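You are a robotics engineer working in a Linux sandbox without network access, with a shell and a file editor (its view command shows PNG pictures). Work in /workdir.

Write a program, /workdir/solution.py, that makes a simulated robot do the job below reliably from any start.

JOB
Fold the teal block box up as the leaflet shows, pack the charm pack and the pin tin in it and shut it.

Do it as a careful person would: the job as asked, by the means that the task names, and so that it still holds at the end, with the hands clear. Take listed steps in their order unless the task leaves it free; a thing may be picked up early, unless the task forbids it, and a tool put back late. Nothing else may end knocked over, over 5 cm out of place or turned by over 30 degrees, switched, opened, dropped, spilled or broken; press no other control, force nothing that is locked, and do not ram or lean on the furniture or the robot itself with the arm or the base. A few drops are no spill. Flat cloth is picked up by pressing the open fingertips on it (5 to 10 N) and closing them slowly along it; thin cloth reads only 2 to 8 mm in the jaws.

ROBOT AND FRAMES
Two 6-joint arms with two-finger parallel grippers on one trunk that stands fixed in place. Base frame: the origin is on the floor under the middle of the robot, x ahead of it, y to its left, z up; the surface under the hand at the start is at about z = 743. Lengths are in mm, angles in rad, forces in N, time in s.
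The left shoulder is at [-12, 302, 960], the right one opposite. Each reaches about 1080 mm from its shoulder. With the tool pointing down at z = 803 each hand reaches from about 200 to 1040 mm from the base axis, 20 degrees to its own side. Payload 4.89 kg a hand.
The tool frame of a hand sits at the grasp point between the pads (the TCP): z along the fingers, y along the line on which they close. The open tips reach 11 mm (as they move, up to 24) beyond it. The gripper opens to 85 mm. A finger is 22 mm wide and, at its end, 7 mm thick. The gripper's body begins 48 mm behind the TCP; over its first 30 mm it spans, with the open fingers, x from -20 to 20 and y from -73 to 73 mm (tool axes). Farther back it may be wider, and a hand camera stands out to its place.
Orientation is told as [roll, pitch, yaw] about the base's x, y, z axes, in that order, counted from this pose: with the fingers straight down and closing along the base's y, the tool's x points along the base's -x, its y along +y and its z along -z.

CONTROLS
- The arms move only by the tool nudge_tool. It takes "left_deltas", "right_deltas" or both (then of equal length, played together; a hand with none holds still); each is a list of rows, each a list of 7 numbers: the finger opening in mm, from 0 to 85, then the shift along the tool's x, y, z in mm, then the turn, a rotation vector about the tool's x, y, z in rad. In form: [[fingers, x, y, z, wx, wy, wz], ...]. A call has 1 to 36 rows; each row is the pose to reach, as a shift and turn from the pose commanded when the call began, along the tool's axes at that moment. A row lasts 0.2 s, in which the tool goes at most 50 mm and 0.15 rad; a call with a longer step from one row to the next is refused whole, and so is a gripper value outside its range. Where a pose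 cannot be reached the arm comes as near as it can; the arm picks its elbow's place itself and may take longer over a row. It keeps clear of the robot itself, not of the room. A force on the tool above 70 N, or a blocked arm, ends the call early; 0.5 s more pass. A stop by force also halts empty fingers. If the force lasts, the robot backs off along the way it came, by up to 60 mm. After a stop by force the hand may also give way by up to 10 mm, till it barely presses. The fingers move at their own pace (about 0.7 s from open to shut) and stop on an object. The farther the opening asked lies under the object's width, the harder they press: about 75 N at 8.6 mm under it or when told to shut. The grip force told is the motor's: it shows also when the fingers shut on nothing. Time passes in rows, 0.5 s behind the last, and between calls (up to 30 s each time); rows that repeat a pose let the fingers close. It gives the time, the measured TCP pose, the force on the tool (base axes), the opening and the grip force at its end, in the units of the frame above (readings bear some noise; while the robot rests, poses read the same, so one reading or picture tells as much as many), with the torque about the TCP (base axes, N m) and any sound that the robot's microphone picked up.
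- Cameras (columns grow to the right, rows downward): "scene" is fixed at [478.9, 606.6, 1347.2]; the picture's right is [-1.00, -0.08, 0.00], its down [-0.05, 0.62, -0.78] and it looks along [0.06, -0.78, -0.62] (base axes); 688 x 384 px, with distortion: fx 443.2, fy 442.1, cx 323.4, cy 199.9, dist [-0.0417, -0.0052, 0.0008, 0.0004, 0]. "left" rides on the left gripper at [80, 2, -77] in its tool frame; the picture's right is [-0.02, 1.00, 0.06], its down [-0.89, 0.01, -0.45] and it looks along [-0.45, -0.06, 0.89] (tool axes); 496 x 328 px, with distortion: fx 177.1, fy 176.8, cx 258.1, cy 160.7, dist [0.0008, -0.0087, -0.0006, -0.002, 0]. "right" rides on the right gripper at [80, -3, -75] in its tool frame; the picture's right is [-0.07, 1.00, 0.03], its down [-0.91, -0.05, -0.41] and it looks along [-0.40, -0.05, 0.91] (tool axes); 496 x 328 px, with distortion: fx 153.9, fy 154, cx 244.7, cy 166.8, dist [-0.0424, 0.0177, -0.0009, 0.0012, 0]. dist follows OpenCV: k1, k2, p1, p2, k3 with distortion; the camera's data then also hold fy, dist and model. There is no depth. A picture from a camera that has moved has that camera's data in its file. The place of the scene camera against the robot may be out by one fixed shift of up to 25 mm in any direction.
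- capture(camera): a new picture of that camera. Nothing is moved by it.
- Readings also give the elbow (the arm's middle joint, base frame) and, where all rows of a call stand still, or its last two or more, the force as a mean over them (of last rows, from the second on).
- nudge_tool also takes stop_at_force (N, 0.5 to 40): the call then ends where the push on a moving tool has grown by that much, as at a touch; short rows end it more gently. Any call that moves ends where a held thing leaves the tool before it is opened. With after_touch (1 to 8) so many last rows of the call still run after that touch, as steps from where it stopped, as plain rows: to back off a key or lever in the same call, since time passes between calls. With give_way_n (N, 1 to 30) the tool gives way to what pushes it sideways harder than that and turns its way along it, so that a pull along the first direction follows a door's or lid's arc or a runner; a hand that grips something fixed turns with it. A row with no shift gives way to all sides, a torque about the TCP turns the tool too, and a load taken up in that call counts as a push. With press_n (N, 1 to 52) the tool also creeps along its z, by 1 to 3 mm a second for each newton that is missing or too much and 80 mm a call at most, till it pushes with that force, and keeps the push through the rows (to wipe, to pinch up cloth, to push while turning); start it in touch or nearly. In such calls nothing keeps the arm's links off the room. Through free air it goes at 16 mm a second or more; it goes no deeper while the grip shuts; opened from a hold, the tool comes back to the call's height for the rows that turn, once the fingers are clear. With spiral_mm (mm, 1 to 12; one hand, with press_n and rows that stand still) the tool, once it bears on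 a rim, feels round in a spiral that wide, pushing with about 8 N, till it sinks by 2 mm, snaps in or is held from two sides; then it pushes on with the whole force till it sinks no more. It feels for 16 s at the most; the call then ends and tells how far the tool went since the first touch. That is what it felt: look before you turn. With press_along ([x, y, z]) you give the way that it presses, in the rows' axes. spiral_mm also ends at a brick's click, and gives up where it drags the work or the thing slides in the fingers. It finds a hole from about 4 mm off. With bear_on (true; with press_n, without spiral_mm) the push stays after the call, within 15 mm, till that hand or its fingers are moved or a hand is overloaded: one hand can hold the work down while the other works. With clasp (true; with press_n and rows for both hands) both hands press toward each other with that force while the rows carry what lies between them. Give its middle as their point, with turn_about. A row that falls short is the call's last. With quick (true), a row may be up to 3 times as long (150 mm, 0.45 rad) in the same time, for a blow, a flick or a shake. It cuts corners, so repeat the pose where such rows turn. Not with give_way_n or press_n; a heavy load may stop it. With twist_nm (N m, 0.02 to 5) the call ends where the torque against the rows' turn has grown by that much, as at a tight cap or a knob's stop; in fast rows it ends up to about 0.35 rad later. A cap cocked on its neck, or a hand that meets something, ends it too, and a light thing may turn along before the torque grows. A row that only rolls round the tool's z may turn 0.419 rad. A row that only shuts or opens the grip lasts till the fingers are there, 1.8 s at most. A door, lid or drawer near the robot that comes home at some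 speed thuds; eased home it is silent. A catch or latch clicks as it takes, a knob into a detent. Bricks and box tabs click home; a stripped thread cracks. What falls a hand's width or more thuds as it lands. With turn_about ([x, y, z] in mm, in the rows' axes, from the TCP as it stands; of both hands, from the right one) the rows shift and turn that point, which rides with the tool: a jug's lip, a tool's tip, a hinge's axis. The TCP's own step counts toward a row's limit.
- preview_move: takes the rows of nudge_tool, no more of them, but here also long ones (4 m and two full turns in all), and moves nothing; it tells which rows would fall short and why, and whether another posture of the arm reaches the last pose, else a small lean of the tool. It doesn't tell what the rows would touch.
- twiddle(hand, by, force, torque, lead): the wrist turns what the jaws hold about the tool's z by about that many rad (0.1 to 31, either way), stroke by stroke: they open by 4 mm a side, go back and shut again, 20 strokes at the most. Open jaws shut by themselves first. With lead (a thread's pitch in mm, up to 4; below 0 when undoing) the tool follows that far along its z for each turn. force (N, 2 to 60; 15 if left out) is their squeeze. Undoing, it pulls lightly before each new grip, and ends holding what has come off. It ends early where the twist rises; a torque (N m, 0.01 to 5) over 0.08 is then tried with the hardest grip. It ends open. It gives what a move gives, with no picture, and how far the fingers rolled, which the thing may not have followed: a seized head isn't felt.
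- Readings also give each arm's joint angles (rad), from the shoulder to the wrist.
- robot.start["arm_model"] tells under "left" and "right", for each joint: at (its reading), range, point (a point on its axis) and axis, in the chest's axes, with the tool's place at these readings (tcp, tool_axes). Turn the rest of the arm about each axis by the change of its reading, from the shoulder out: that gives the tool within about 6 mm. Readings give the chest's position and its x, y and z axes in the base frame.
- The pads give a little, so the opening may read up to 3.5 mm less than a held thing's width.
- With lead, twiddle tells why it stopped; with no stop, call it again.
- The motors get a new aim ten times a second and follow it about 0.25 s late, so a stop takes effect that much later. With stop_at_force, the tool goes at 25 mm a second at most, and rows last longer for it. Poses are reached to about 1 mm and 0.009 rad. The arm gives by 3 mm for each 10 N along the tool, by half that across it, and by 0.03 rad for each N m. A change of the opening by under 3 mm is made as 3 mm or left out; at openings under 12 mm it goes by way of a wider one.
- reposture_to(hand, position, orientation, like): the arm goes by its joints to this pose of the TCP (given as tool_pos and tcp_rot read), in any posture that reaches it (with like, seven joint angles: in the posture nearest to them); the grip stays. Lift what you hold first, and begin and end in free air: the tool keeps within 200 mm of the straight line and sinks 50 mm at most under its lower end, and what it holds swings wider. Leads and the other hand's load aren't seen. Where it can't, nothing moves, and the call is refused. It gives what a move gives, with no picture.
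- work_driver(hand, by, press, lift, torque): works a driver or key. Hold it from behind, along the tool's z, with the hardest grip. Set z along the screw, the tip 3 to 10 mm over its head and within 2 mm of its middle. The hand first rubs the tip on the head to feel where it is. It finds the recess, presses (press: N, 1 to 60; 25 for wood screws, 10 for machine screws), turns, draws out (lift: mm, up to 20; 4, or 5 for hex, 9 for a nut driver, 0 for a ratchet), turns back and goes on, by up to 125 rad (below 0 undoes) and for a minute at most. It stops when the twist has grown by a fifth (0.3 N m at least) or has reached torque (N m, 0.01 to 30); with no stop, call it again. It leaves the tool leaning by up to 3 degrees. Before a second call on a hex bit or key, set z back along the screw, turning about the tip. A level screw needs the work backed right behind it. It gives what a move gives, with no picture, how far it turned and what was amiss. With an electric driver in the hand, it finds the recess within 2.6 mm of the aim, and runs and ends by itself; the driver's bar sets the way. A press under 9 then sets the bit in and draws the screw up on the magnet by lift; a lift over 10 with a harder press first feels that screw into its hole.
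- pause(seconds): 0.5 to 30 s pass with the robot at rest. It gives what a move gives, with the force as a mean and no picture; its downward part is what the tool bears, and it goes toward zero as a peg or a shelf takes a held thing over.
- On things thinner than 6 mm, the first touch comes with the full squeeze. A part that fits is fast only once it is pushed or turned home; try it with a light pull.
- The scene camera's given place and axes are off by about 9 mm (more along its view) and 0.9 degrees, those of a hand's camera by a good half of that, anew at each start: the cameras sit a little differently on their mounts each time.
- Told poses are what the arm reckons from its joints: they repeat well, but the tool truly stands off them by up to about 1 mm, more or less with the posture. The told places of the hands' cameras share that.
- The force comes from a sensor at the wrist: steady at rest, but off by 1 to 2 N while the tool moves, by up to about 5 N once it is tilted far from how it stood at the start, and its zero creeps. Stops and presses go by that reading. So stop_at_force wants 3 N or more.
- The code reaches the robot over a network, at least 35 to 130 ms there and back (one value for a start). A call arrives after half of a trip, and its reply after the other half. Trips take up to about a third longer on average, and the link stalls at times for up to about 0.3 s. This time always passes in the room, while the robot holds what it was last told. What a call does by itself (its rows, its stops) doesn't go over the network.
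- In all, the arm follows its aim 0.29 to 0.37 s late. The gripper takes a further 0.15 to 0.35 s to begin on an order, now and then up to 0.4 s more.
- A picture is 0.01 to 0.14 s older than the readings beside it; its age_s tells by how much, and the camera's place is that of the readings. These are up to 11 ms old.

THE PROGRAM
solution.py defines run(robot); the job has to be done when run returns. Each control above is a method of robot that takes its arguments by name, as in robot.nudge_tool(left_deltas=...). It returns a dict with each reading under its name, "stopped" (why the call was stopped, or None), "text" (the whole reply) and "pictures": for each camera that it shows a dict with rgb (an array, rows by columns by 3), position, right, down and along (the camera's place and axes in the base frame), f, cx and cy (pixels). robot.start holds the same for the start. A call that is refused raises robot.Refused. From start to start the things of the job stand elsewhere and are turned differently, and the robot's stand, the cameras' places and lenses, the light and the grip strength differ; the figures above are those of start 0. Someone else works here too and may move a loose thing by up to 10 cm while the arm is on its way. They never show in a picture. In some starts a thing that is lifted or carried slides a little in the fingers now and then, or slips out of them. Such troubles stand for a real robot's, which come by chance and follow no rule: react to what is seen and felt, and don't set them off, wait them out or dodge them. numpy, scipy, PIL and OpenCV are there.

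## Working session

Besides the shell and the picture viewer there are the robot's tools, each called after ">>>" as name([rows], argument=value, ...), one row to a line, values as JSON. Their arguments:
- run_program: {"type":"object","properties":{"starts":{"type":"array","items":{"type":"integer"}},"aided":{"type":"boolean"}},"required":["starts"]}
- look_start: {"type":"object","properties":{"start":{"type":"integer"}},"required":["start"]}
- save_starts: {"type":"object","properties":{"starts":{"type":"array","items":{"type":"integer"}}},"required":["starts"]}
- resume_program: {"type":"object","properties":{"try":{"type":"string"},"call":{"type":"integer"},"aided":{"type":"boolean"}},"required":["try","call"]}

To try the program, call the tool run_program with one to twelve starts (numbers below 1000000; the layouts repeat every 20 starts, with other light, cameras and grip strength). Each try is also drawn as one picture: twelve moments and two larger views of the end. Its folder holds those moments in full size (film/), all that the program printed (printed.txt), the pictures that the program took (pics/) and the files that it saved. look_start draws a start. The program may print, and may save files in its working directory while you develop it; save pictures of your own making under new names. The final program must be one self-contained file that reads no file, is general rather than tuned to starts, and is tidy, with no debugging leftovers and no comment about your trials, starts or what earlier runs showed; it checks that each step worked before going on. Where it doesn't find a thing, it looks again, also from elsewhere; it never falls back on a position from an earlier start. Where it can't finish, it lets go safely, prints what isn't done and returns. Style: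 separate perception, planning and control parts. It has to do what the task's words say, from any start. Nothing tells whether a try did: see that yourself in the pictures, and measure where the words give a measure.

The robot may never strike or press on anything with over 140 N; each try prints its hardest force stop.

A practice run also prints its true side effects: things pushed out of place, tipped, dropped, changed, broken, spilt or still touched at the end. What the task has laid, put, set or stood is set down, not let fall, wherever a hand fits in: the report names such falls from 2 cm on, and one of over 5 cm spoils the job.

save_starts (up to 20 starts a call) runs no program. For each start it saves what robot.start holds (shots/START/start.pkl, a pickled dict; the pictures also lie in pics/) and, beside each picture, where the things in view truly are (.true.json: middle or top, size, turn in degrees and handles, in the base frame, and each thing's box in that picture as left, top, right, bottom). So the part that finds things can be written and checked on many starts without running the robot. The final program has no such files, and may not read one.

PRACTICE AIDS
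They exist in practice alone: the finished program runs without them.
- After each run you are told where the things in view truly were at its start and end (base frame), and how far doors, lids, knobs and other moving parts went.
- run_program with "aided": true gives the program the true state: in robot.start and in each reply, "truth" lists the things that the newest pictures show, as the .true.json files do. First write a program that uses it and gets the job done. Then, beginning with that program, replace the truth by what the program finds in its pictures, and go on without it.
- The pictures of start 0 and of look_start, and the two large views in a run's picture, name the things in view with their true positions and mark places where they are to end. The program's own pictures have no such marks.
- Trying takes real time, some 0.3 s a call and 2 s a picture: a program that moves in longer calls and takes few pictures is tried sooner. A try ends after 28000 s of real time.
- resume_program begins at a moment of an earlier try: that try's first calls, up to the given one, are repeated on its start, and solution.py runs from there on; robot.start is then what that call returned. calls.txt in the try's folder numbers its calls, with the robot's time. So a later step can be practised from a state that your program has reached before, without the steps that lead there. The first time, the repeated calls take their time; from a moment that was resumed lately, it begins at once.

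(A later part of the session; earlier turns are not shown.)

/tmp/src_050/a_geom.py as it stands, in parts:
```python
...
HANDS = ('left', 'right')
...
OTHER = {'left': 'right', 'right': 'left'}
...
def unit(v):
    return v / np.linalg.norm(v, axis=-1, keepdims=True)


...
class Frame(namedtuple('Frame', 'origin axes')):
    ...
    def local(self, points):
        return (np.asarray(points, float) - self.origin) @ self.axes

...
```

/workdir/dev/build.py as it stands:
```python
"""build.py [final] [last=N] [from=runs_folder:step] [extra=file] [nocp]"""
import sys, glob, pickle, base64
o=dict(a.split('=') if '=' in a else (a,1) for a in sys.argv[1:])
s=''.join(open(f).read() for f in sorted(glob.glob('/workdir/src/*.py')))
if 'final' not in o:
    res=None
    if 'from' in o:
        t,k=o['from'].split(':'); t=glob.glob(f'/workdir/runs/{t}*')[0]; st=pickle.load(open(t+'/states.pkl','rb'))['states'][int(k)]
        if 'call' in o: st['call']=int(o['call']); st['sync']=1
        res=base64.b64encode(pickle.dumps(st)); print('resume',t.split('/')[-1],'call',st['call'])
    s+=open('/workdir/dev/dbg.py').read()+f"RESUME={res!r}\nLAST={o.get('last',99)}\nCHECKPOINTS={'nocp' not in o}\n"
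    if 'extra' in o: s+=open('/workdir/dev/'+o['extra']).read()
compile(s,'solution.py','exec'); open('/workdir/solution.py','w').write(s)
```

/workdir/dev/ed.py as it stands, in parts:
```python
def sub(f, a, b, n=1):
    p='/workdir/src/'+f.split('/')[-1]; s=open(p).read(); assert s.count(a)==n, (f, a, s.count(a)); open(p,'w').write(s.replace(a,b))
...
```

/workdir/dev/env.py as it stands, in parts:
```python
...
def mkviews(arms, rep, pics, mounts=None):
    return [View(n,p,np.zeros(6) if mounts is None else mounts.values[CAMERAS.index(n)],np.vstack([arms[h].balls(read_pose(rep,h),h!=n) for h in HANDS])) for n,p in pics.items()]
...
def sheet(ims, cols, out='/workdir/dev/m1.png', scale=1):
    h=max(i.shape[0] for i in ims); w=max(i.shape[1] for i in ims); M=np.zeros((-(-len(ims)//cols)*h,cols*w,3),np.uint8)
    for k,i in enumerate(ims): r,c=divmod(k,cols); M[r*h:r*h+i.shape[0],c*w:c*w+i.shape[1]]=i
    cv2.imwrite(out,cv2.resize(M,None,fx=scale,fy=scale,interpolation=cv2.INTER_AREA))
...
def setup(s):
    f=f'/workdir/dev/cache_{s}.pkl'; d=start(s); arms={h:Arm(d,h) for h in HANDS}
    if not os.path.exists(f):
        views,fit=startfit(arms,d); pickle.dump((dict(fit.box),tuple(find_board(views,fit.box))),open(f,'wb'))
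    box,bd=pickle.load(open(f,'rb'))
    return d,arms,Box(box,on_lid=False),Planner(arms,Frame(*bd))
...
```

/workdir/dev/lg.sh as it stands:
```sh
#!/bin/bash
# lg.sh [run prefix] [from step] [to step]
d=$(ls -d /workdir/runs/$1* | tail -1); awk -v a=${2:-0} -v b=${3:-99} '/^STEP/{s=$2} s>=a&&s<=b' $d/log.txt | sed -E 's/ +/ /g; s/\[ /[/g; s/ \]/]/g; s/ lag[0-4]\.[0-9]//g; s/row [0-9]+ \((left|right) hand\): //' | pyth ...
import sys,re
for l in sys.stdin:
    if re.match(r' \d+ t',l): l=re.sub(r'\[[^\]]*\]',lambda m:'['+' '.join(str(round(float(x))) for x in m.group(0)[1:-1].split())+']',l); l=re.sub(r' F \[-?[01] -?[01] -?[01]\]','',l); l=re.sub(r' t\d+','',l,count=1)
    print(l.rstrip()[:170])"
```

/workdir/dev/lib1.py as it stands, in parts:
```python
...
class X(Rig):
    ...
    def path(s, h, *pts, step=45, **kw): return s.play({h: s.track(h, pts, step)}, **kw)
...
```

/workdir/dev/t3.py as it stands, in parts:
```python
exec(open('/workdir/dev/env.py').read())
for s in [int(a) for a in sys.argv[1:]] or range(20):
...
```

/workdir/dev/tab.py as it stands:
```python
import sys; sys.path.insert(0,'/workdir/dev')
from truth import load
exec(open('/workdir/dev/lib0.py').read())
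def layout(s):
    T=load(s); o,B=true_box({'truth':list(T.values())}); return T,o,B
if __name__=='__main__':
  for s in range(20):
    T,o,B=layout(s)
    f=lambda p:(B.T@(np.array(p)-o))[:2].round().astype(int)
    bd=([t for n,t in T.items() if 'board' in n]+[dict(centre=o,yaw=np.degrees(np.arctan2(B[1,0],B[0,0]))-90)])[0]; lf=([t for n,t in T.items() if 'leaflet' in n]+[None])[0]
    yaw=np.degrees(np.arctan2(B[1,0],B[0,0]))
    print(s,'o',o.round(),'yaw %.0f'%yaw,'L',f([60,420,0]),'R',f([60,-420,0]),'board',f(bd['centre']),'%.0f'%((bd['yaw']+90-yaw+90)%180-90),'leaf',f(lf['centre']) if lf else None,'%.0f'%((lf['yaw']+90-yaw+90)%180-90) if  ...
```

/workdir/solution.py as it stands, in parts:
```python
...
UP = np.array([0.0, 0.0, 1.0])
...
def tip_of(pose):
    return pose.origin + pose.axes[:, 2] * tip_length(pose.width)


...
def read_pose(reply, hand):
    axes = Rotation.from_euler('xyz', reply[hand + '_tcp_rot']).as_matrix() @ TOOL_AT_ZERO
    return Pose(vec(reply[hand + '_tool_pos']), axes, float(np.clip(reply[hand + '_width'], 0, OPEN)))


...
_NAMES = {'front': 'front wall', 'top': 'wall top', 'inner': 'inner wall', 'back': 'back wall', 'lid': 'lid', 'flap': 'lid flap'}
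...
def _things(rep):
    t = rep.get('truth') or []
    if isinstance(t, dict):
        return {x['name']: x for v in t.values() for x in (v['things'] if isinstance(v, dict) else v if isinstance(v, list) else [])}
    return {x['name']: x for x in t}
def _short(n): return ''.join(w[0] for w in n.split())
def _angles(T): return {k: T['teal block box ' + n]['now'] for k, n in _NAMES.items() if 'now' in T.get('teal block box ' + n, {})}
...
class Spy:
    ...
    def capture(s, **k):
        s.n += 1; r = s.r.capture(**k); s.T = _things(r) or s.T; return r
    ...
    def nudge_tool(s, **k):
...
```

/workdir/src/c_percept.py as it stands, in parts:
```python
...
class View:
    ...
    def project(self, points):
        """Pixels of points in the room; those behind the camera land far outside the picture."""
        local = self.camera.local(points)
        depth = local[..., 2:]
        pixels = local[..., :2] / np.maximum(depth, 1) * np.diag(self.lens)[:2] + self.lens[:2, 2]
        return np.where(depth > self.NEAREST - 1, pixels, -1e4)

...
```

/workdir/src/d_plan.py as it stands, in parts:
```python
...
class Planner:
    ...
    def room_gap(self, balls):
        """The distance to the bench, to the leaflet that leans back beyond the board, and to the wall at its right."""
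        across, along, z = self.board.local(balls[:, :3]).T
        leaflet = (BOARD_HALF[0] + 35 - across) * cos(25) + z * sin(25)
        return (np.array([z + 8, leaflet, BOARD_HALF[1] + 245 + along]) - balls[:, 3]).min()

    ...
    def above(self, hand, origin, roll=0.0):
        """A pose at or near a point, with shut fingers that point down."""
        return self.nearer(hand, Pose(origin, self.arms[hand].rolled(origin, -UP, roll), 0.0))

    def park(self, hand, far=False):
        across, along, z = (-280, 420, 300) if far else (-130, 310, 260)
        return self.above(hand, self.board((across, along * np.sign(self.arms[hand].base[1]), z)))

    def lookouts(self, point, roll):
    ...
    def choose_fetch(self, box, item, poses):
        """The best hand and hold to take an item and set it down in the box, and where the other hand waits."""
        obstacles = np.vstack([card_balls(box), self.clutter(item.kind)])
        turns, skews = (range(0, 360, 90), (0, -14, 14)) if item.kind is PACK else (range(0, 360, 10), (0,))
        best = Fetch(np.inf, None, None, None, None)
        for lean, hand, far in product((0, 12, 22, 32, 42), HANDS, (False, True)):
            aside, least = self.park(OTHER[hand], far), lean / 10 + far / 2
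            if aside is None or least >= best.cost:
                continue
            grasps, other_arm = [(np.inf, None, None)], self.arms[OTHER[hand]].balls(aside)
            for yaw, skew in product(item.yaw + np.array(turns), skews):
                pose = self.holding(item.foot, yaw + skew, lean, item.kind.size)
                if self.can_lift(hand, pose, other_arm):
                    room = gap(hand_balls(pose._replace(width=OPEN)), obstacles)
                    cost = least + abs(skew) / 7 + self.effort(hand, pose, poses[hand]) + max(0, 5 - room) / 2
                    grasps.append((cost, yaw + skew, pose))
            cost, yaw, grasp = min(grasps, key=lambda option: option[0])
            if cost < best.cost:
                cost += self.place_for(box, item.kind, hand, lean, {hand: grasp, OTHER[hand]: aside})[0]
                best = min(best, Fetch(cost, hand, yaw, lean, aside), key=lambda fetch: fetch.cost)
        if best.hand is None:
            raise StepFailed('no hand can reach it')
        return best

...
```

View /tmp/v.png

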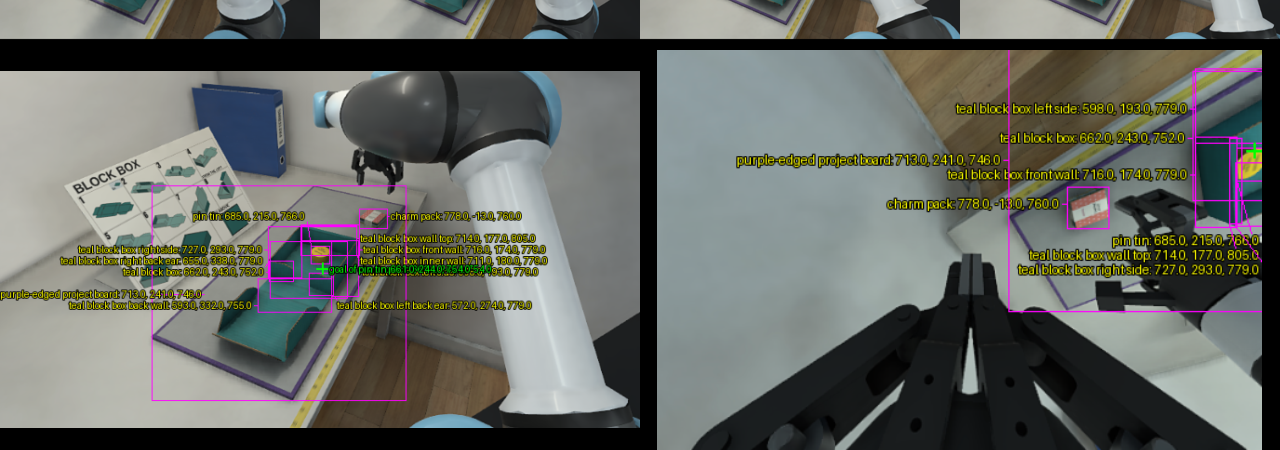

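```bash
cd /workdir && cat dev/env.py; grep -n "class View" -A40 src/c_percept.py | head -64
```

```text
import sys, glob, pickle, time; sys.path.insert(0,'/workdir/dev')
from tab import layout
for f in sorted(glob.glob('/workdir/src/*.py')): exec(compile(open(f).read(),f,'exec'))
np.set_printoptions(suppress=True, precision=1, linewidth=220)
def start(s): return pickle.load(open(f'/workdir/shots/{s}/start.pkl','rb'))
def mkviews(arms, rep, pics, mounts=None):
    return [View(n,p,np.zeros(6) if mounts is None else mounts.values[CAMERAS.index(n)],np.vstack([arms[h].balls(read_pose(rep,h),h!=n) for h in HANDS])) for n,p in pics.items()]
def draw(v, box=None, k=1):
    im=(255*(np.clip(v.rgb,0,255)/255)**.7).astype(np.uint8)[...,::-1].copy()
    im[~v.clear]=im[~v.clear]*.75+np.array([0,0,60])
    im=cv2.resize(im,None,fx=k,fy=k,interpolation=cv2.INTER_CUBIC)
    P=lambda p:tuple(np.int32((p+.5)*k))
    if box is not None:
        m=EdgeMatch(v,box,3); fr=box.placements(); e=m.errors(fr)
        for p,q in zip(v.project(m.points(fr)),e): cv2.circle(im,P(p),1 if k>1 else 0,(0,255,0) if abs(q)<2.5 else (0,0,255),-1)
    return im
def sheet(ims, cols, out='/workdir/dev/m1.png', scale=1):
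    h=max(i.shape[0] for i in ims); w=max(i.shape[1] for i in ims); M=np.zeros((-(-len(ims)//cols)*h,cols*w,3),np.uint8)
    for k,i in enumerate(ims): r,c=divmod(k,cols); M[r*h:r*h+i.shape[0],c*w:c*w+i.shape[1]]=i
    cv2.imwrite(out,cv2.resize(M,None,fx=scale,fy=scale,interpolation=cv2.INTER_AREA))
import os
def setup(s):
    f=f'/workdir/dev/cache_{s}.pkl'; d=start(s); arms={h:Arm(d,h) for h in HANDS}
    if not os.path.exists(f):
        views,fit=startfit(arms,d); pickle.dump((dict(fit.box),tuple(find_board(views,fit.box))),open(f,'wb'))
    box,bd=pickle.load(open(f,'rb'))
    return d,arms,Box(box,on_lid=False),Planner(arms,Frame(*bd))
def why(arms,box,strokes):
    for st in strokes:
        for h in HANDS:
            a=arms[h]; J=np.array([vec(a.solve(p.origin,p.axes[:,2])[0],a.roll(p)) for p in [placed(box.frame(),q) for q in st.poses()]])
            print('  ',h[0],'%.1f'%st.cost,'ok' if all(a.reaches(placed(box.frame(),q)) for q in st.poses()) else '--','q3 %.2f..%.2f q4 %.2f..%.2f q5 %.2f..%.2f q6'%(J[:,2].min(),J[:,2].max(),J[:,3].min(),J[:,3].max(),J[:,4].min(),J[:,4].max()),J[:,5].round(2).tolist())
def startfit(arms,d):
    views=mkviews(arms,d,d['pictures']); b=find_box(views,Box.flat(600,0,750,0),550,range(0,360,3))
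    return views,fit_box(views,b,dict(x=20,y=20,z=10,yaw=5),TOLD_MOUNTS,(25,18,12,8,5,3,3))
8:class View:
9-    """An undistorted picture, with its camera and the pixels that the robot doesn't hide."""
10-
11-    NEAREST = 25.0
12-
13-    def __init__(self, name, picture, mount, robot_balls):
14-        self.name = name
15-        self.lens = np.array([[picture['f'], 0, picture['cx']],
16-                              [0, picture.get('fy', picture['f']), picture['cy']], [0, 0, 1]])
17-        self.told = Frame(vec(picture['position']), Rotation.from_matrix(
18-            np.c_[picture['right'], picture['down'], picture['along']]).as_matrix())
19-        self.remount(mount)
20-        rgb = np.ascontiguousarray(picture['rgb'], np.float32)
21-        self.shape = rgb.shape[:2]
22-        maps = cv2.initUndistortRectifyMap(self.lens, vec(picture.get('dist', np.zeros(5))), None,
23-                                           self.lens, self.shape[::-1], cv2.CV_32FC1)
24-        self.rgb = cv2.GaussianBlur(cv2.remap(rgb, *maps, cv2.INTER_LINEAR), (0, 0), 0.7)
25-        covered = cv2.remap(np.ones(self.shape, np.float32), *maps, cv2.INTER_LINEAR) > 0.99
26-        self.clear = covered & ~self.hidden_by(robot_balls)
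27-        red, green, blue = cv2.split(self.rgb)
28-        self.tealness = green - red
29-        self.teal = (self.tealness > 0.2 * (green + red) + 3) & (blue < 1.7 * green) & (blue > 0.6 * green)
30-
31-    def remount(self, mount):
32-        """Corrects the camera's told place by a shift and a turn in its own axes."""
33-        self.camera = self.told.then(Frame(mount[:3], turn(mount[3:])))
34-
35-    @cached_property
36-    def colours(self):
37-        """Red, green and blue without the picture's colour cast; most of the bench is grey."""
38-        pixels = self.rgb[self.clear & ~self.teal] + 1
39-        tints = pixels / pixels.mean(1, keepdims=True)
40-        return cv2.split(self.rgb / np.median(np.vstack([np.ones(3), tints[np.ptp(tints, axis=1) < 0.3]]), axis=0))
41-
42-    def rays(self, pixels):
43-        flat = (np.asarray(pixels, float) - self.lens[:2, 2]) / np.diag(self.lens)[:2]
44-        return unit(at_height(flat, 1.0)) @ self.camera.axes.T
45-
46-    def hidden_by(self, balls):
47-        rows, columns = np.mgrid[1.5:self.shape[0]:4, 1.5:self.shape[1]:4]
48-        offsets = balls[:, :3] - self.camera.origin
```

```bash
cd /workdir && cat > /tmp/t.py <<'E'
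exec(open('/workdir/dev/env.py').read())
ims=[]
A,L=np.meshgrid(np.arange(-450,600,3.5),np.arange(-280,-900,-3.5))
for s in range(20):
    d,arms,box,P=setup(s); im=np.zeros(A.shape+(3,),np.uint8)
    pts=P.board(np.c_[A.ravel(),L.ravel(),np.full(A.size,-8.)])
    for v in sorted(mkviews(arms,d,d['pictures']),key=lambda v:['left','scene','right'].index(v.name)):
        px=v.project(pts).reshape(A.shape+(2,)).astype(np.float32); front=(v.camera.local(pts)[:,2]>50).reshape(A.shape)
        ok=(cv2.remap(v.clear.astype(np.float32),px[...,0],px[...,1],cv2.INTER_LINEAR)>.5)&front
        w=cv2.remap(v.rgb,px[...,0],px[...,1],cv2.INTER_LINEAR); im[ok]=(255*(np.clip(w,0,255)/255)**.7)[ok][:,::-1]
    for a in (-500,-600,-700):
        r=int((-280-a)/3.5); im[r,::6]=(0,0,255)
    cv2.putText(im,str(s),(2,14),0,.5,(0,255,255),1); ims.append(im)
sheet(ims,5,'/tmp/v.png')
E
python3 /tmp/t.py
```

```text
(no output)
```

View /tmp/v.png

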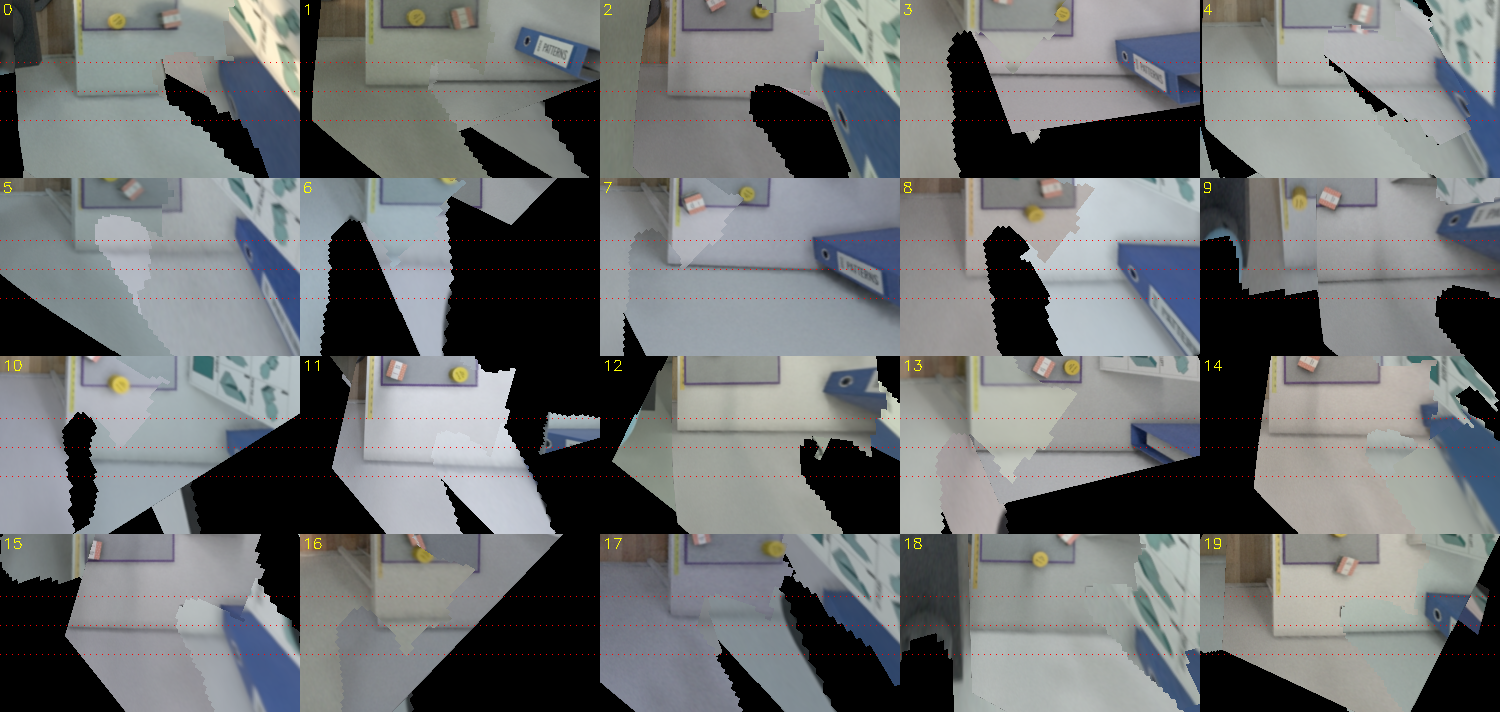

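```bash
cd /workdir && cat > /tmp/e.py <<'E'
import sys; sys.path.insert(0,'dev')
from ed import *
D='src/d_plan.py'; F='src/f_job.py'; C='src/e_control.py'
sub(D,"BOARD_HALF[1] + 245 + along","BOARD_HALF[1] + 135 + along")
sub(D,'''    def park(self, hand, far=False):
        across, along, z = (-280, 420, 300) if far else (-130, 310, 260)
        return self.above(hand, self.board((across, along * np.sign(self.arms[hand].base[1]), z)))
''','''    def park(self, hand, drawn_in=False):
        """A pose in which a hand waits beside the box, or else near its shoulder."""
        base = self.arms[hand].base
        origin = self.board((-130, 310 * np.sign(base[1]), 260))
        offset = (origin - base) * (1, 1, 0)
        return self.above(hand, origin - drawn_in * max(0, np.linalg.norm(offset) - 450) * unit(offset))
''')
sub(D,'''        for lean, hand, far in product((0, 12, 22, 32, 42), HANDS, (False, True)):
            aside, least = self.park(OTHER[hand], far), lean / 10 + far / 2''','''        for lean, hand, drawn_in in product((0, 12, 22, 32, 42), HANDS, (False, True)):
            aside, least = self.park(OTHER[hand], drawn_in), lean / 10 + drawn_in / 2''')
E
python3 /tmp/e.py; cp /tmp/a.txt /tmp/a0.txt; cp /tmp/b.txt /tmp/b0.txt; bash dev/plan_all.sh
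```

```text
0 R*0/13  l 0 0 0 2.5s 1.2s; 1 R*0/13  l 0 0 0 2.4s 1.2s; 2 R*0/13  l 0 0 0 2.0s 1.3s; 3 R*0/6  l 0 0 -15 1.4s 1.6s; 4 R*0/13  l 0 0 0 1.2s 1.1s; 5 R0/13  l 0 0 0 1.5s 1.1s; 6 R*0/12  l 0 0 -15 1.2s 1.8s; 7 R*8/6  l 0 15 -28 1.2s 1.5s; 8 L0/13  r 0 0 0 2.7s 1.5s; 9 R*0/13  l 0 28 0 2.6s 1.4s; 10 R*2/6  l 0 0 -15 1.3s 1.5s; 11 R*0/13  l 0 0 0 2.5s 1.6s; 12 R*0/13  l 0 15 0 2.5s 1.5s; 13 R*0/15  l 0 0 -15 1.2s 1.4s; 14 R*0/13  l 0 0 0 2.5s 1.4s; 15 R*0/13  l 0 0 0 2.4s 1.6s; 16 R*8/26  l 0 15 -28 1.4s 1.4s; 17 R*0/13  l 0 0 0 1.2s 1.3s; 18 R*0/14  l 0 15 0 2.1s 1.8s; 19 R*0/13  l 0 0 0 1.4s 1.4s; 
```

```bash
cd /workdir && bash dev/lg.sh 054_start209 7 7 | cut -c1-150 | head -48; bash dev/lg.sh 054_start219 7 7 | cut -c1-150 | sed -n 20,48p
```

```text
STEP 7 roll the front wall over and lock it call 131
 132 r14 [0 -209 100]
 133 r5 [1 -211 4]
 134 r8 [1 -211 0] FELT
 135 r3 [0 -203 0] F [-2 -5 3]
 136 r1 [0 -202 0] F [-2 -12 2]
 137 r1 [0 -201 0] F [-2 -15 2]
 138 r2 [0 -188 35] F [-3 -13 8] wt=15 iw=26
 139 r5 [1 -215 45] wt=1
 140 r14 [0 -218 4]
 141 r16 [0 -84 64] F [-1 -3 6] fw=90 wt=10 iw=50 rfe=90
 142 r6 [0 -81 56] lag8.0 F [-3 0 22] fw=86 wt=86 iw=30 lfe=89
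 143 r4 [0 -81 55] lag7.5 F [-7 -1 34] wt=90 iw=25
 144 r2 [0 -82 72] lag13.3 fw=65 wt=58 iw=31 rfe=88
 145 r6 [0 -186 98] fw=46 wt=47
 146 l4 [0 16 99] lag19.8
 147 l14 [0 15 106] r14 [-19 -185 100] w56.4/56 g0
 match 0.77 cpu 0.5
 OBS 150 err [0.8 -0.2 -0.8] 0.6 wt 44/47 lbe 86/91
 151 l5 [0 16 10]
 152 l4 [0 16 6] F [-6 6 40]
 153 l4 [0 16 6] F [-2 1 44]
 154 r8 [-20 -109 52] w56.4/56 g0 fw=64 wt=54 iw=34
 155 r18 [-20 -78 21] lag5.9 F [-1 7 14] w20.4/13 g47 fw=89 wt=90 iw=72
 156 r1 [-20 -79 20] lag5.1 F [-4 6 14] w19.2/4 g65 wt=87 iw=78
 157 l4 [-2 17 103] lag17.9 wt=84 iw=81
 158 l18 [60 -81 96] wt=80 iw=88
 159 l2 [60 -81 67]
 160 l4 [60 -81 61] lag5.9 F [-7 7 34] iw=90
 161 l4 [60 -81 61] F [-2 2 38] wt=78
 162 r1 [-20 -82 21] lag5.1 w24.4/24 g0
 163 l3 [59 -79 95] lag16.1 iw=92
 164 r1 [-20 -82 25] w56.4/56 g0
 165 l5 [59 -79 174] r5 [-20 -82 98] w56.4/56 g0
FAILED the tabs do not click home
 166 l2 [59 -79 184]
 167 r2 [-20 -82 110] w56.4/56 g0
 match 0.87 cpu 0.6
 OBS 170 err [1.2 2.4 -0.8] 0.7 fw 86/89 wt 55/77 iw 69/92 lbe 95/91
 171 r8 [-20 -185 100] w56.4/56 g0
 172 l8 [0 15 107]
 match 0.79 cpu 0.6
 OBS 175 err [-0.4 -0.8 -0.8] 0.4 wt 47/77 iw 67/92 lfe 86/90 rbe 92/88 rfe 86/90
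 176 l5 [0 16 10]
 177 l4 [0 16 4] lag5.4 F [-7 6 39]
 178 l4 [0 16 4] F [-4 2 45] fw=50 wt=50 iw=53
 179 r8 [-20 -109 53] w56.4/56 g0
 180 r18 [-20 -79 21] lag5.5 F [-2 6 14] w17.2/13 g27 fw=89 wt=81 iw=86
 149 l5 [0 14 9]
 150 l4 [0 14 5] F [-12 1 39]
 151 l4 [0 14 5] F [-5 -2 44]
 152 r8 [-36 -110 52] F [-2 -1 3] w56.3/56 g0 fw=63 wt=55 iw=31
 153 r18 [-35 -79 19] F [3 10 6] w18.5/13 g16 fw=89 wt=84 iw=81
 154 r1 [-35 -79 19] F [0 5 8] w17.5/4 g25 wt=82 iw=84
 155 l4 [-2 14 98] lag22.3 F [0 0 -2] wt=79 iw=88
 156 l16 [60 -80 97] wt=74 iw=97
 157 l2 [60 -80 68]
 158 l4 [61 -79 56] lag12.4 F [-4 4 23]
 159 l4 [62 -77 54] F [-5 5 35] iw=98
 160 r1 [-34 -82 20] w24.5/24 g0 iw=95
 161 l3 [59 -80 71] lag33.2 F [-1 0 -2] wt=72 iw=89
 162 r1 [-34 -82 24] F [0 0 2] w56.0/56 g0 fw=86 wt=65 iw=74
 163 l5 [59 -80 149] r5 [-35 -82 98] w56.0/56 g0 fw=51 wt=47 iw=58
FAILED the tabs do not click home
 164 l2 [59 -80 159] F [-1 0 -2]
 165 r2 [-35 -82 110] w56.0/56 g0
 match 0.83 cpu 0.5
 OBS 168 err [0.5 0.9 -0.1] 0.0 iw 62/58 rs 84/88 rbe 95/88
 169 l29 [0 15 107] r29 [20 -185 101] w56.0/56 g0
 match 0.70 cpu 0.5
 OBS 172 err [0.9 0.1 -0.1] 0.2 iw 64/58 rbe 96/88
 173 l5 [0 15 9]
 174 l4 [0 16 4] lag5.5 F [-11 0 35]
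 175 l4 [0 16 4] F [-5 -1 44]
 176 r8 [20 -110 53] F [-2 -1 1] w56.0/56 g0
 177 r18 [20 -82 18] F [0 0 2] w14.0/13 g2 fw=90 wt=71 iw=102 the held thing left the tool
 178 r1 [20 -82 18] F [-1 0 4] w14.0/13 g2
```

```bash
cd /workdir && for r in 053_start{16,201,203,205,209,210} 054_start{203,204,206,207,209,210,213,219}; do echo == $r; bash dev/lg.sh $r 7 7 | grep -A7 "/13 g" | grep -v "^--" | awk '/\/13 g/||/\/4 g/||/click/||/\/24 g/||/wt=|iw=/' | cut -c1-110; done; grep -n "class RollOver" -A52 src/d_plan.py
```

```text
== 053_start16
 156 r18 [-20 -81 20] w16.0/13 g22 fw=91 wt=39 iw=129 lfe=90 the held thing left the tool
 157 r1 [-19 -82 20] F [-1 0 2] w14.4/13 g11 wt=45 iw=126
 158 r1 [-19 -85 20] F [-2 -4 2] w9.4/4 g41 wt=56 iw=124
 159 l4 [-2 16 99] lag20.4 wt=57
 160 l16 [34 -80 94] iw=121
 162 l4 [34 -81 61] F [-5 7 34] wt=59 bw=-2
 164 r1 [-18 -84 20] w24.2/24 g0 wt=89 iw=92 click, click
== 053_start201
 156 r18 [-21 -77 20] lag6.0 F [-4 10 11] w21.2/13 g57 fw=89 wt=96 iw=64
 157 r1 [-20 -79 20] lag5.1 F [-3 6 14] w19.2/4 g66 wt=88 iw=76
 158 l4 [-3 15 101] lag20.5 wt=84 iw=82
 159 l36 [69 -92 279] F [-1 2 1] wt=70 iw=110
== 053_start203
 152 r18 [-48 -84 20] F [-3 -3 6] w14.3/13 g5 fw=90 wt=72 iw=100 rfe=91
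 153 r1 [-48 -86 20] F [-5 -9 6] w9.2/4 g41 wt=68 iw=112
 159 r1 [-47 -83 20] w24.0/24 g0 wt=86 iw=93 click, click
== 053_start205
 158 r18 [-48 -81 19] F [1 -1 5] w12.9/13 g6 fw=90 wt=70 iw=104 rfe=90
 159 r1 [-48 -83 19] F [-1 -3 6] w9.4/4 g35 iw=111
 161 l13 [66 -86 95] wt=69
 165 r1 [-46 -82 19] w24.2/24 g0 wt=83 iw=96 click, click
== 053_start209
 156 r18 [-19 -79 20] lag5.0 F [-2 5 8] w20.4/13 g47 fw=89 wt=90 iw=72
 157 r1 [-19 -79 20] F [-2 4 7] w19.2/4 g66 wt=86 iw=78
 158 l4 [0 16 102] lag18.5 wt=83 iw=82
 159 l18 [56 -81 96] wt=69 iw=111
 162 l4 [56 -81 62] F [-4 2 37] wt=72 iw=108
 163 r1 [-17 -83 20] w24.0/24 g0 wt=90 iw=89 click, click
== 053_start210
 149 r18 [-20 -79 23] lag5.9 F [-3 2 12] w20.4/13 g31 fw=89 wt=95 iw=66
 150 r1 [-20 -84 24] lag6.2 F [-2 -5 12] w9.6/4 g31 wt=76 iw=104
 154 l4 [55 -81 59] lag6.4 F [-7 5 32] wt=80 iw=100 click, click
 156 r1 [-19 -84 23] lag5.4 w24.4/24 g0 wt=95 iw=84
== 054_start203
 155 r18 [-20 -79 23] lag7.8 F [-3 1 15] w18.4/13 g43 fw=89 wt=88 iw=76 lfe=90 rfe=90
 156 r1 [-19 -84 24] lag7.8 F [-3 -3 15] w9.2/4 g57 wt=70 iw=110
 161 l4 [60 -80 62] F [-4 2 37] wt=72 iw=108
 162 r1 [-17 -82 24] lag8.1 w24.0/24 g0 wt=95 iw=85 click, click
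== 054_start204
 155 r18 [-35 -82 22] lag6.0 F [-2 -1 12] w11.7/13 g12 fw=90 wt=70 iw=106 lfe=90
 156 r1 [-34 -83 22] lag5.8 F [-1 -2 11] w9.1/4 g65 iw=110
 162 r1 [-33 -83 22] lag5.7 F [-1 -3 0] w23.9/24 g3 wt=95 iw=85 bw=-3 tilt9 click, click
== 054_start206
 165 r18 [-20 -81 16] F [-1 4 1] w14.4/13 g7 fw=89 wt=72 iw=101
 166 r1 [-20 -84 16] F [-1 -2 0] w9.2/4 g60 wt=70 iw=110
 172 r1 [-20 -82 16] w24.0/24 g0 wt=95 iw=85 click, click
== 054_start207
 172 r18 [-19 -79 26] lag6.6 F [0 6 11] w19.5/13 g62 fw=89 wt=92 iw=70 lfe=90
 173 r1 [-19 -83 27] lag7.2 F [0 0 12] w9.1/4 g53 wt=72 iw=109
 179 r1 [-19 -84 27] lag7.0 w23.9/24 g0 wt=95 iw=85 click, click
== 054_start209
 155 r18 [-20 -78 21] lag5.9 F [-1 7 14] w20.4/13 g47 fw=89 wt=90 iw=72
 156 r1 [-20 -79 20] lag5.1 F [-4 6 14] w19.2/4 g65 wt=87 iw=78
 157 l4 [-2 17 103] lag17.9 wt=84 iw=81
 158 l18 [60 -81 96] wt=80 iw=88
 160 l4 [60 -81 61] lag5.9 F [-7 7 34] iw=90
 161 l4 [60 -81 61] F [-2 2 38] wt=78
 162 r1 [-20 -82 21] lag5.1 w24.4/24 g0
 180 r18 [-20 -79 21] lag5.5 F [-2 6 14] w17.2/13 g27 fw=89 wt=81 iw=86
 181 r1 [-20 -80 21] lag5.5 F [0 3 7] w15.6/4 g66 wt=76 iw=94
 182 l4 [0 16 101] lag18.2 wt=70 iw=104 rfe=90
 183 l11 [59 -80 96] wt=72 iw=108
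 186 l4 [60 -81 62] F [-5 2 36] wt=74 iw=106
 187 r1 [-19 -82 20] w24.0/24 g0 wt=90 iw=89 click, click
== 054_start210
 153 r18 [-19 -80 24] lag6.3 F [-3 2 12] w17.6/13 g26 fw=89 wt=84 iw=82 lfe=90
 154 r1 [-19 -83 24] lag6.0 F [-2 -3 11] w9.2/4 g26 wt=70 iw=110
 158 l4 [60 -80 58] lag7.4 F [-7 5 30] wt=82 iw=98 click, click
 159 l4 [60 -79 56] F [-4 4 35] wt=94 iw=86
 160 r1 [-19 -83 21] w24.4/24 g0
== 054_start213
 155 r18 [-20 -79 20] F [-3 6 8] w17.2/13 g16 fw=89 wt=81 iw=87 lfe=90
 156 r1 [-20 -83 20] F [-2 1 9] w9.6/4 g18 wt=70 iw=110 rfe=90
 160 l4 [62 -78 55] lag13.6 F [-4 8 20] wt=81 iw=99 click, click
 161 l4 [62 -78 55] F [-6 8 36] wt=84 iw=97
 162 r1 [-18 -85 19] w23.8/24 g0 wt=95 iw=85
== 054_start219
 153 r18 [-35 -79 19] F [3 10 6] w18.5/13 g16 fw=89 wt=84 iw=81
 154 r1 [-35 -79 19] F [0 5 8] w17.5/4 g25 wt=82 iw=84
 155 l4 [-2 14 98] lag22.3 F [0 0 -2] wt=79 iw=88
 156 l16 [60 -80 97] wt=74 iw=97
 159 l4 [62 -77 54] F [-5 5 35] iw=98
 160 r1 [-34 -82 20] w24.5/24 g0 iw=95
 177 r18 [20 -82 18] F [0 0 2] w14.0/13 g2 fw=90 wt=71 iw=102 the held thing left the tool
 178 r1 [20 -82 18] F [-1 0 4] w14.0/13 g2
 179 r1 [20 -83 17] F [1 -3 5] w11.2/4 g16 iw=108
 181 l16 [-60 -80 98] wt=73
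 183 l4 [-59 -78 61] lag8.1 F [-3 5 27] wt=74 iw=106
 184 l4 [-59 -75 56] lag5.6 F [-4 10 36] wt=80 iw=100 bw=-2 tilt2 click, click
 185 r1 [21 -83 17] w24.1/24 g0 wt=90 iw=89 tilt5
239:class RollOver(Pusher):
240-    """One open finger sweeps the inner wall down over the front ears; the other backs the front wall up."""
241-
242-    WIDTH, MIDDLE = 56.0, FRONT_V + 4.0
243-    ARC = ((-10, 44, -25), (20, 43, -22), (45, 42, -14), (65, 41, -6), (86, 40, 0))
244-    pins, shapes = WallRaise.pins, WallRaise.shapes
245-    presses = [(across, FRONT_V + 6.5, RIM) for across in (-40, 40, -60, 60)]
246-
247-    def before_wall(self, z):
248-        return self.jaws_at((-185, z), -20, self.WIDTH)
249-
250-    def rolling(self):
251-        path = [self.jaws_at((-109, 52), -35, self.WIDTH)]
252-        for angle, radius, lean in self.ARC:
253-            inner = vec(FRONT_V + 6.5, RIM - 0.5) + radius * heading(-angle) + CARD / 2 * heading(90 - angle)
254-            width = (inner[0] - FRONT_V + 2.5) / cos(lean)
255-            path.append(self.jaws_at(inner - width / 2 * heading(-lean), lean, width))
256-        return path
257-
258-    def poses(self):
259-        return [self.before_wall(HOVER), self.before_wall(60)] + self.rolling()
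260-
261-
262-def heading(angle):
263-    return vec(cos(angle), sin(angle))
264-
265-
266-def lid_point(back, lid, distance):
267-    """The point (v, z) of the lid's middle plane at this distance from its crease."""
268-    return vec(BACK_V, CARD / 2) + WALL * heading(back) + distance * heading(back + lid)
269-
270-
271-class LidPush(Pusher):
272-    """From behind: brings the lid over, and then backs up the box while the lid is shut."""
273-
274-    LEAN, AJAR = 25.0, 69.0
275-    ARC = ((8, 0), (15, 0), (25, 2), (35, 5), (45, 10), (60, 18), (75, 27), (88, 40), (90, 50))
276-
277-    def on_lid(self, back, lid):
278-        """The lid's front corner rides on the fingers' side, till its face meets their end."""
279-        if back + lid < 90 - self.LEAN:
280-            below = min(28, 2.5 * back)
281-            return self.edge_at(lid_point(back, lid, LID + CARD / 2) - below * heading(90 - self.LEAN), self.LEAN)
282-        reach = np.interp(back + lid, (65, 102, 159), (135, 104, 110))
283-        return self.edge_at(lid_point(back, lid, reach) + CARD / 2 * heading(back + lid - 90), self.LEAN)
284-
285-    def behind_flap(self, z):
286-        return self.edge_at((FLAP_V + 22 + min(z, 45) * 0.5, z), self.LEAN)
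287-
288-    def behind_wall(self, off, z=45.0):
289-        return self.edge_at((BACK_V + CARD / 2 + off, z), 10)
290-
291-    def poses(self):
```

```bash
cd /workdir && bash dev/lg.sh 054_start209 | grep -B4 -A4 "force" | cut -c1-150; echo; bash dev/lg.sh 054_start213 14 14 | cut -c1-150; echo;  bash dev/lg.sh 054_start219 14 14 | cut -c1-150 | head -24
```

```text
 30 r6 [-152 0 3] ls=15
 31 r3 [-145 0 3] F [-5 -1 1]
 32 r1 [-145 0 3] F [-12 -1 3]
 33 r17 [-48 0 22] lag10.4 F [-18 -1 29] ls=150 lbe=-36 lfe=-36
 34 r4 [-45 0 16] F [-6 -1 9] ls=160 lbe=-76 lfe=-76 the force on the tool passed its limit at 70 N (the readings
 35 r13 [-146 0 97] ls=88 lbe=-39 lfe=-39
 match 0.99 cpu 0.4
 OBS 38 err [0.1 0.2 -0.8] 0.1
END err [0.1 0.2 -0.8] 0.1

STEP 14 shut the box call 320
 321 l17 [1 357 136] F [-1 3 1] r17 [1 -110 102]
 match 0.86 cpu 0.2
 OBS 324 err [-1.3 2.1 -0.5] 0.0 wt 87/94 iw 92/86 rbe 90/87
 325 r5 [0 -99 42]
 326 l6 [1 341 10] F [0 2 1]
 327 l28 [0 15 123] F [0 4 1] bw=90 l=46 lbe=90 rbe=90
 328 r5 [0 -152 127] w42.2/42 g0
 329 l6 [0 -6 94] F [0 3 2] l=66
 match 0.80 cpu 0.6
 OBS 332 err [-0.5 0.4 -0.5] 0.1 wt 87/93 iw 92/86 llw 101/97
 333 r4 [0 -73 126] w42.2/42 g0
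 334 r4 [0 -73 104] w42.2/42 g0 l=69 lf=58
 335 l8 [0 107 45] F [0 2 0]
 336 l3 [0 98 45] F [-1 2 1]
 337 r11 [0 -48 91] F [0 -4 1] w42.9/42 g1 l=71 lf=108
 338 r9 [0 -58 71] w43.6/42 g4 l=80 lf=97
 339 r4 [0 -71 72] lag6.4 w42.2/42 g0 bw=88 l=82 lf=94 the held thing left the tool
 340 r2 [0 -78 74] w42.2/42 g1
 341 r9 [0 -78 62] lag23.0 w42.9/42 g0 l=90 lf=89 FELT
 342 l3 [0 129 120]
 343 r4 [0 -78 162] w42.2/42 g0
 344 l10 [-41 161 158] r10 [1 -166 155]
 match 0.84 cpu 0.6
 OBS 347 err [4.6 1.5 -0.5] -0.3 wt 87/93 iw 92/86 bw 84/88 llw 101/97 lbe 86/90
END err [4.6 1.5 -0.5] -0.3 wt 87/93 iw 92/86 bw 84/88 llw 101/97 lbe 86/90

STEP 14 shut the box call 340
 341 l19 [1 357 136] r19 [1 -108 100] F [-2 0 1]
 match 0.68 cpu 0.5
 OBS 344 err [-3.3 0.1 -0.1] 0.4 wt 87/91 iw 92/88 llw 105/97 rbe 93/88
 345 r5 [0 -97 40] F [-2 0 1]
 346 l6 [1 341 10]
 347 l28 [0 14 121] bw=90 l=48
 348 r5 [1 -150 126] w42.3/42 g0
 349 l6 [0 -6 91] l=68
 match 0.81 cpu 0.6
 OBS 352 err [-1.6 -0.7 -0.1] 0.4 wt 87/90 llw 106/97
 353 r4 [0 -71 124] w42.3/42 g0
 354 r4 [1 -71 102] F [0 0 2] w42.3/42 g0 lf=56
 355 l8 [1 108 43] lf=58
 356 l3 [0 99 44] F [0 2 -1] lf=60
 357 r11 [0 -47 89] F [-1 -5 3] w41.3/42 g2 bw=89 l=71 lf=112
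 358 r9 [0 -56 68] F [-2 1 2] w42.3/42 g5 bw=90 l=79 lf=104
 359 r4 [0 -77 71] w43.0/42 g0 bw=87 l=83 lf=92
 360 r9 [0 -77 40] F [-3 -2 10] w44.1/42 g2 l=95 lf=85 rs=90
 361 l3 [0 128 118]
 362 r4 [0 -76 136] w40.9/42 g0
 363 l22 [-61 154 156] r22 [23 -165 156]
 match 0.85 cpu 0.6
 OBS 366 err [0.9 0.3 -0.1] -0.1 wt 87/90 l 90/94 llw 106/96 lbe 86/90
```

```bash
cd /workdir && grep -n "class FlapTuck" -A46 src/d_plan.py; for r in 053_start{16,201,205} 054_start{204,206,209,210,219}; do echo == $r; bash dev/lg.sh $r 14 14 | grep -B1 "l=9[0-9]\|^END\|FAILED" | grep -v "^--\|OBS" | cut -c1-130; done
```

```text
296:class FlapTuck(Pusher):
297-    """From the front: keeps the box from sliding; then one finger holds the lid while the other bends the flap in."""
298-
299-    LEAN, WIDTH = -22.0, 42.0
300-
301-    def at(self, point):
302-        return self.jaws_at(point, self.LEAN, self.WIDTH)
303-
304-    def before_wall(self, off, z=40.0):
305-        return self.jaws_at((FRONT_V - CARD / 2 - 8 - off, z), -33, 0.0)
306-
307-    def astride(self, lid, flap, up=0.0):
308-        """The fingers' ends touch the lid and the flap, which stand at these angles."""
309-        panels = np.c_[-heading(90 + lid), heading(90 + lid + flap)]
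310-        faces = CARD / 2 * np.c_[heading(lid), heading(lid + flap)]
311-        distances = np.linalg.solve(panels * (1, -1), self.WIDTH * heading(-self.LEAN) - faces @ (1, -1))
312-        return self.at(lid_point(90, lid, LID) + (panels * distances + faces).mean(1) + (0, up))
313-
314-    def bending(self, flap):
315-        return [self.astride(70.5, angle) for angle in (85, 100, flap)]
316-
317-    def lowering(self, flap):
318-        return [self.astride(75.5, flap - 3), self.astride(81, 98)]
319-
320-    def on_top(self, z):
321-        return self.at((-57, z) - self.WIDTH / 2 * heading(-self.LEAN))
322-
323-    def poses(self):
324-        return [self.before_wall(12, HOVER), self.before_wall(1), self.before_wall(1), self.at((-150, 125)),
325-                self.astride(69, 62), self.lowering(116)[-1], self.on_top(RIM)]
326-
327-
328-def costing(stroke, cost):
329-    stroke.cost = cost
330-    return stroke
331-
332-
333-def crease_strokes(panel, length, angle, places):
334-    return [costing(Crease(panel, length, angle, along, flip, lean), 0.2 * rank + abs(lean) / 4)
335-            for (rank, along), flip, lean in product(enumerate(places), (0, 180), (0, -12, 12))]
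336-
337-
338-def raise_strokes():
339-    return [costing(WallRaise(across, tilt, flip), abs(across) / 12 + abs(tilt) / 4)
340-            for across, flip, tilt in product((0, -12, 12, -45, 45), (0, 180), (0, -8, 8, -15, 15))]
341-
342-
== 053_start16
FAILED the lid does not stay down
 377 r4 [0 -78 76] F [-2 0 -1] w41.7/42 g0
 378 r9 [0 -79 46] F [-4 0 9] w42.1/42 g3 l=95 lf=85
END err [0.4 0.9 -0.6] 0.0 wt 87/92 iw 92/87 llw 105/96
== 053_start201
 363 r4 [0 -77 71] F [2 2 1] w42.4/42 g0 bw=87 l=83 lf=92 lbe=92
 364 r9 [0 -77 42] lag5.3 F [2 2 3] w42.4/42 g1 l=94 lf=85 lbe=90 FELT
END err [8.7 0.9 -0.8] 0.4 wt 87/94 iw 92/86 l 99/94 llw 86/97 lbe 85/90
== 053_start205
 336 r4 [0 -76 72] w42.5/42 g1 l=83 lf=92 lbe=90
 337 r9 [0 -76 42] lag5.3 F [-1 2 3] w42.5/42 g1 l=94 lf=85 FELT
END err [9. 0.1 -0.5] 0.3 wt 87/83 iw 92/96 llw 101/97 lbe 95/90 lfe 86/90
== 054_start204
 343 r4 [0 -77 72] w41.6/42 g0 bw=87 l=83 lf=93 lbe=93
 344 r9 [0 -76 42] lag5.5 F [0 1 2] w41.6/42 g0 l=94 lf=85 lbe=90 FELT
END err [8.4 1. -0.] 0.3 wt 87/93 iw 92/86 l 100/94 llw 100/97 lbe 95/90
== 054_start206
 354 r4 [0 -78 74] F [0 0 -2] w42.4/42 g0 bw=87 l=84 lf=92 lbe=91
 355 r9 [0 -78 44] lag5.1 w42.4/42 g1 l=94 lf=85 lbe=90 FELT
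END err [4.8 0.9 0.2] 0.7 wt 87/93 iw 92/86 bw 84/88 l 101/94 lbe 100/90
== 054_start209
 376 r4 [0 -76 72] F [0 2 2] w42.0/42 g1
 377 r9 [0 -77 42] lag5.4 F [-1 0 3] w42.0/42 g0 l=93 lf=87 FELT
END [460.2 -30.3 742.2] 18.3 wt 87/90 llw 93/97
== 054_start210
 340 r4 [0 -78 73] w42.0/42 g1 bw=87 l=83 lf=93
 341 r9 [0 -78 43] F [-1 -1 8] w42.4/42 g2 l=95 lf=85
END err [2.1 -0.3 -0.] 0.5 wt 87/94 iw 92/86 bw 96/88 l 83/94 lf 92/85 lbe 83/90 lfe 86/90
== 054_start219
 359 r4 [0 -77 71] w43.0/42 g0 bw=87 l=83 lf=92
 360 r9 [0 -77 40] F [-3 -2 10] w44.1/42 g2 l=95 lf=85 rs=90
FAILED the lid does not stay down
END err [0.7 -0.2 -0.1] 0.1 wt 87/90 bw 85/88 llw 107/96 lbe 85/90 rlw 101/96
```

```bash
cd /workdir && python3 dev/build.py && cat >> solution.py <<'E'

def run(robot):
    def show(tag,r):
        p=read_pose(r,'right'); A=_angles(_things(r)); print(tag,tip_of(p)[2].round(1),'w',r['right_width'],'g',r['right_grip_force'],r['right_force'],r['left_force'],{_short(_NAMES[k]):v for k,v in A.items() if k in ('back','lid','flap') or k[0]=='wing'},(r.get('stopped') or '')[:60],r.get('heard') or '')
        return p
    p=show('start',robot.start)
    up=UP@p.axes
    for i in range(12):
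        r=robot.nudge_tool(right_deltas=[[42,*(-up*3),0,0,0]]); show('dn',r)
        if i==6: robot.capture(camera='right'); robot.capture(camera='scene')
        if r['right_force'][2]>30: break
E
```

```text
(no output)
```

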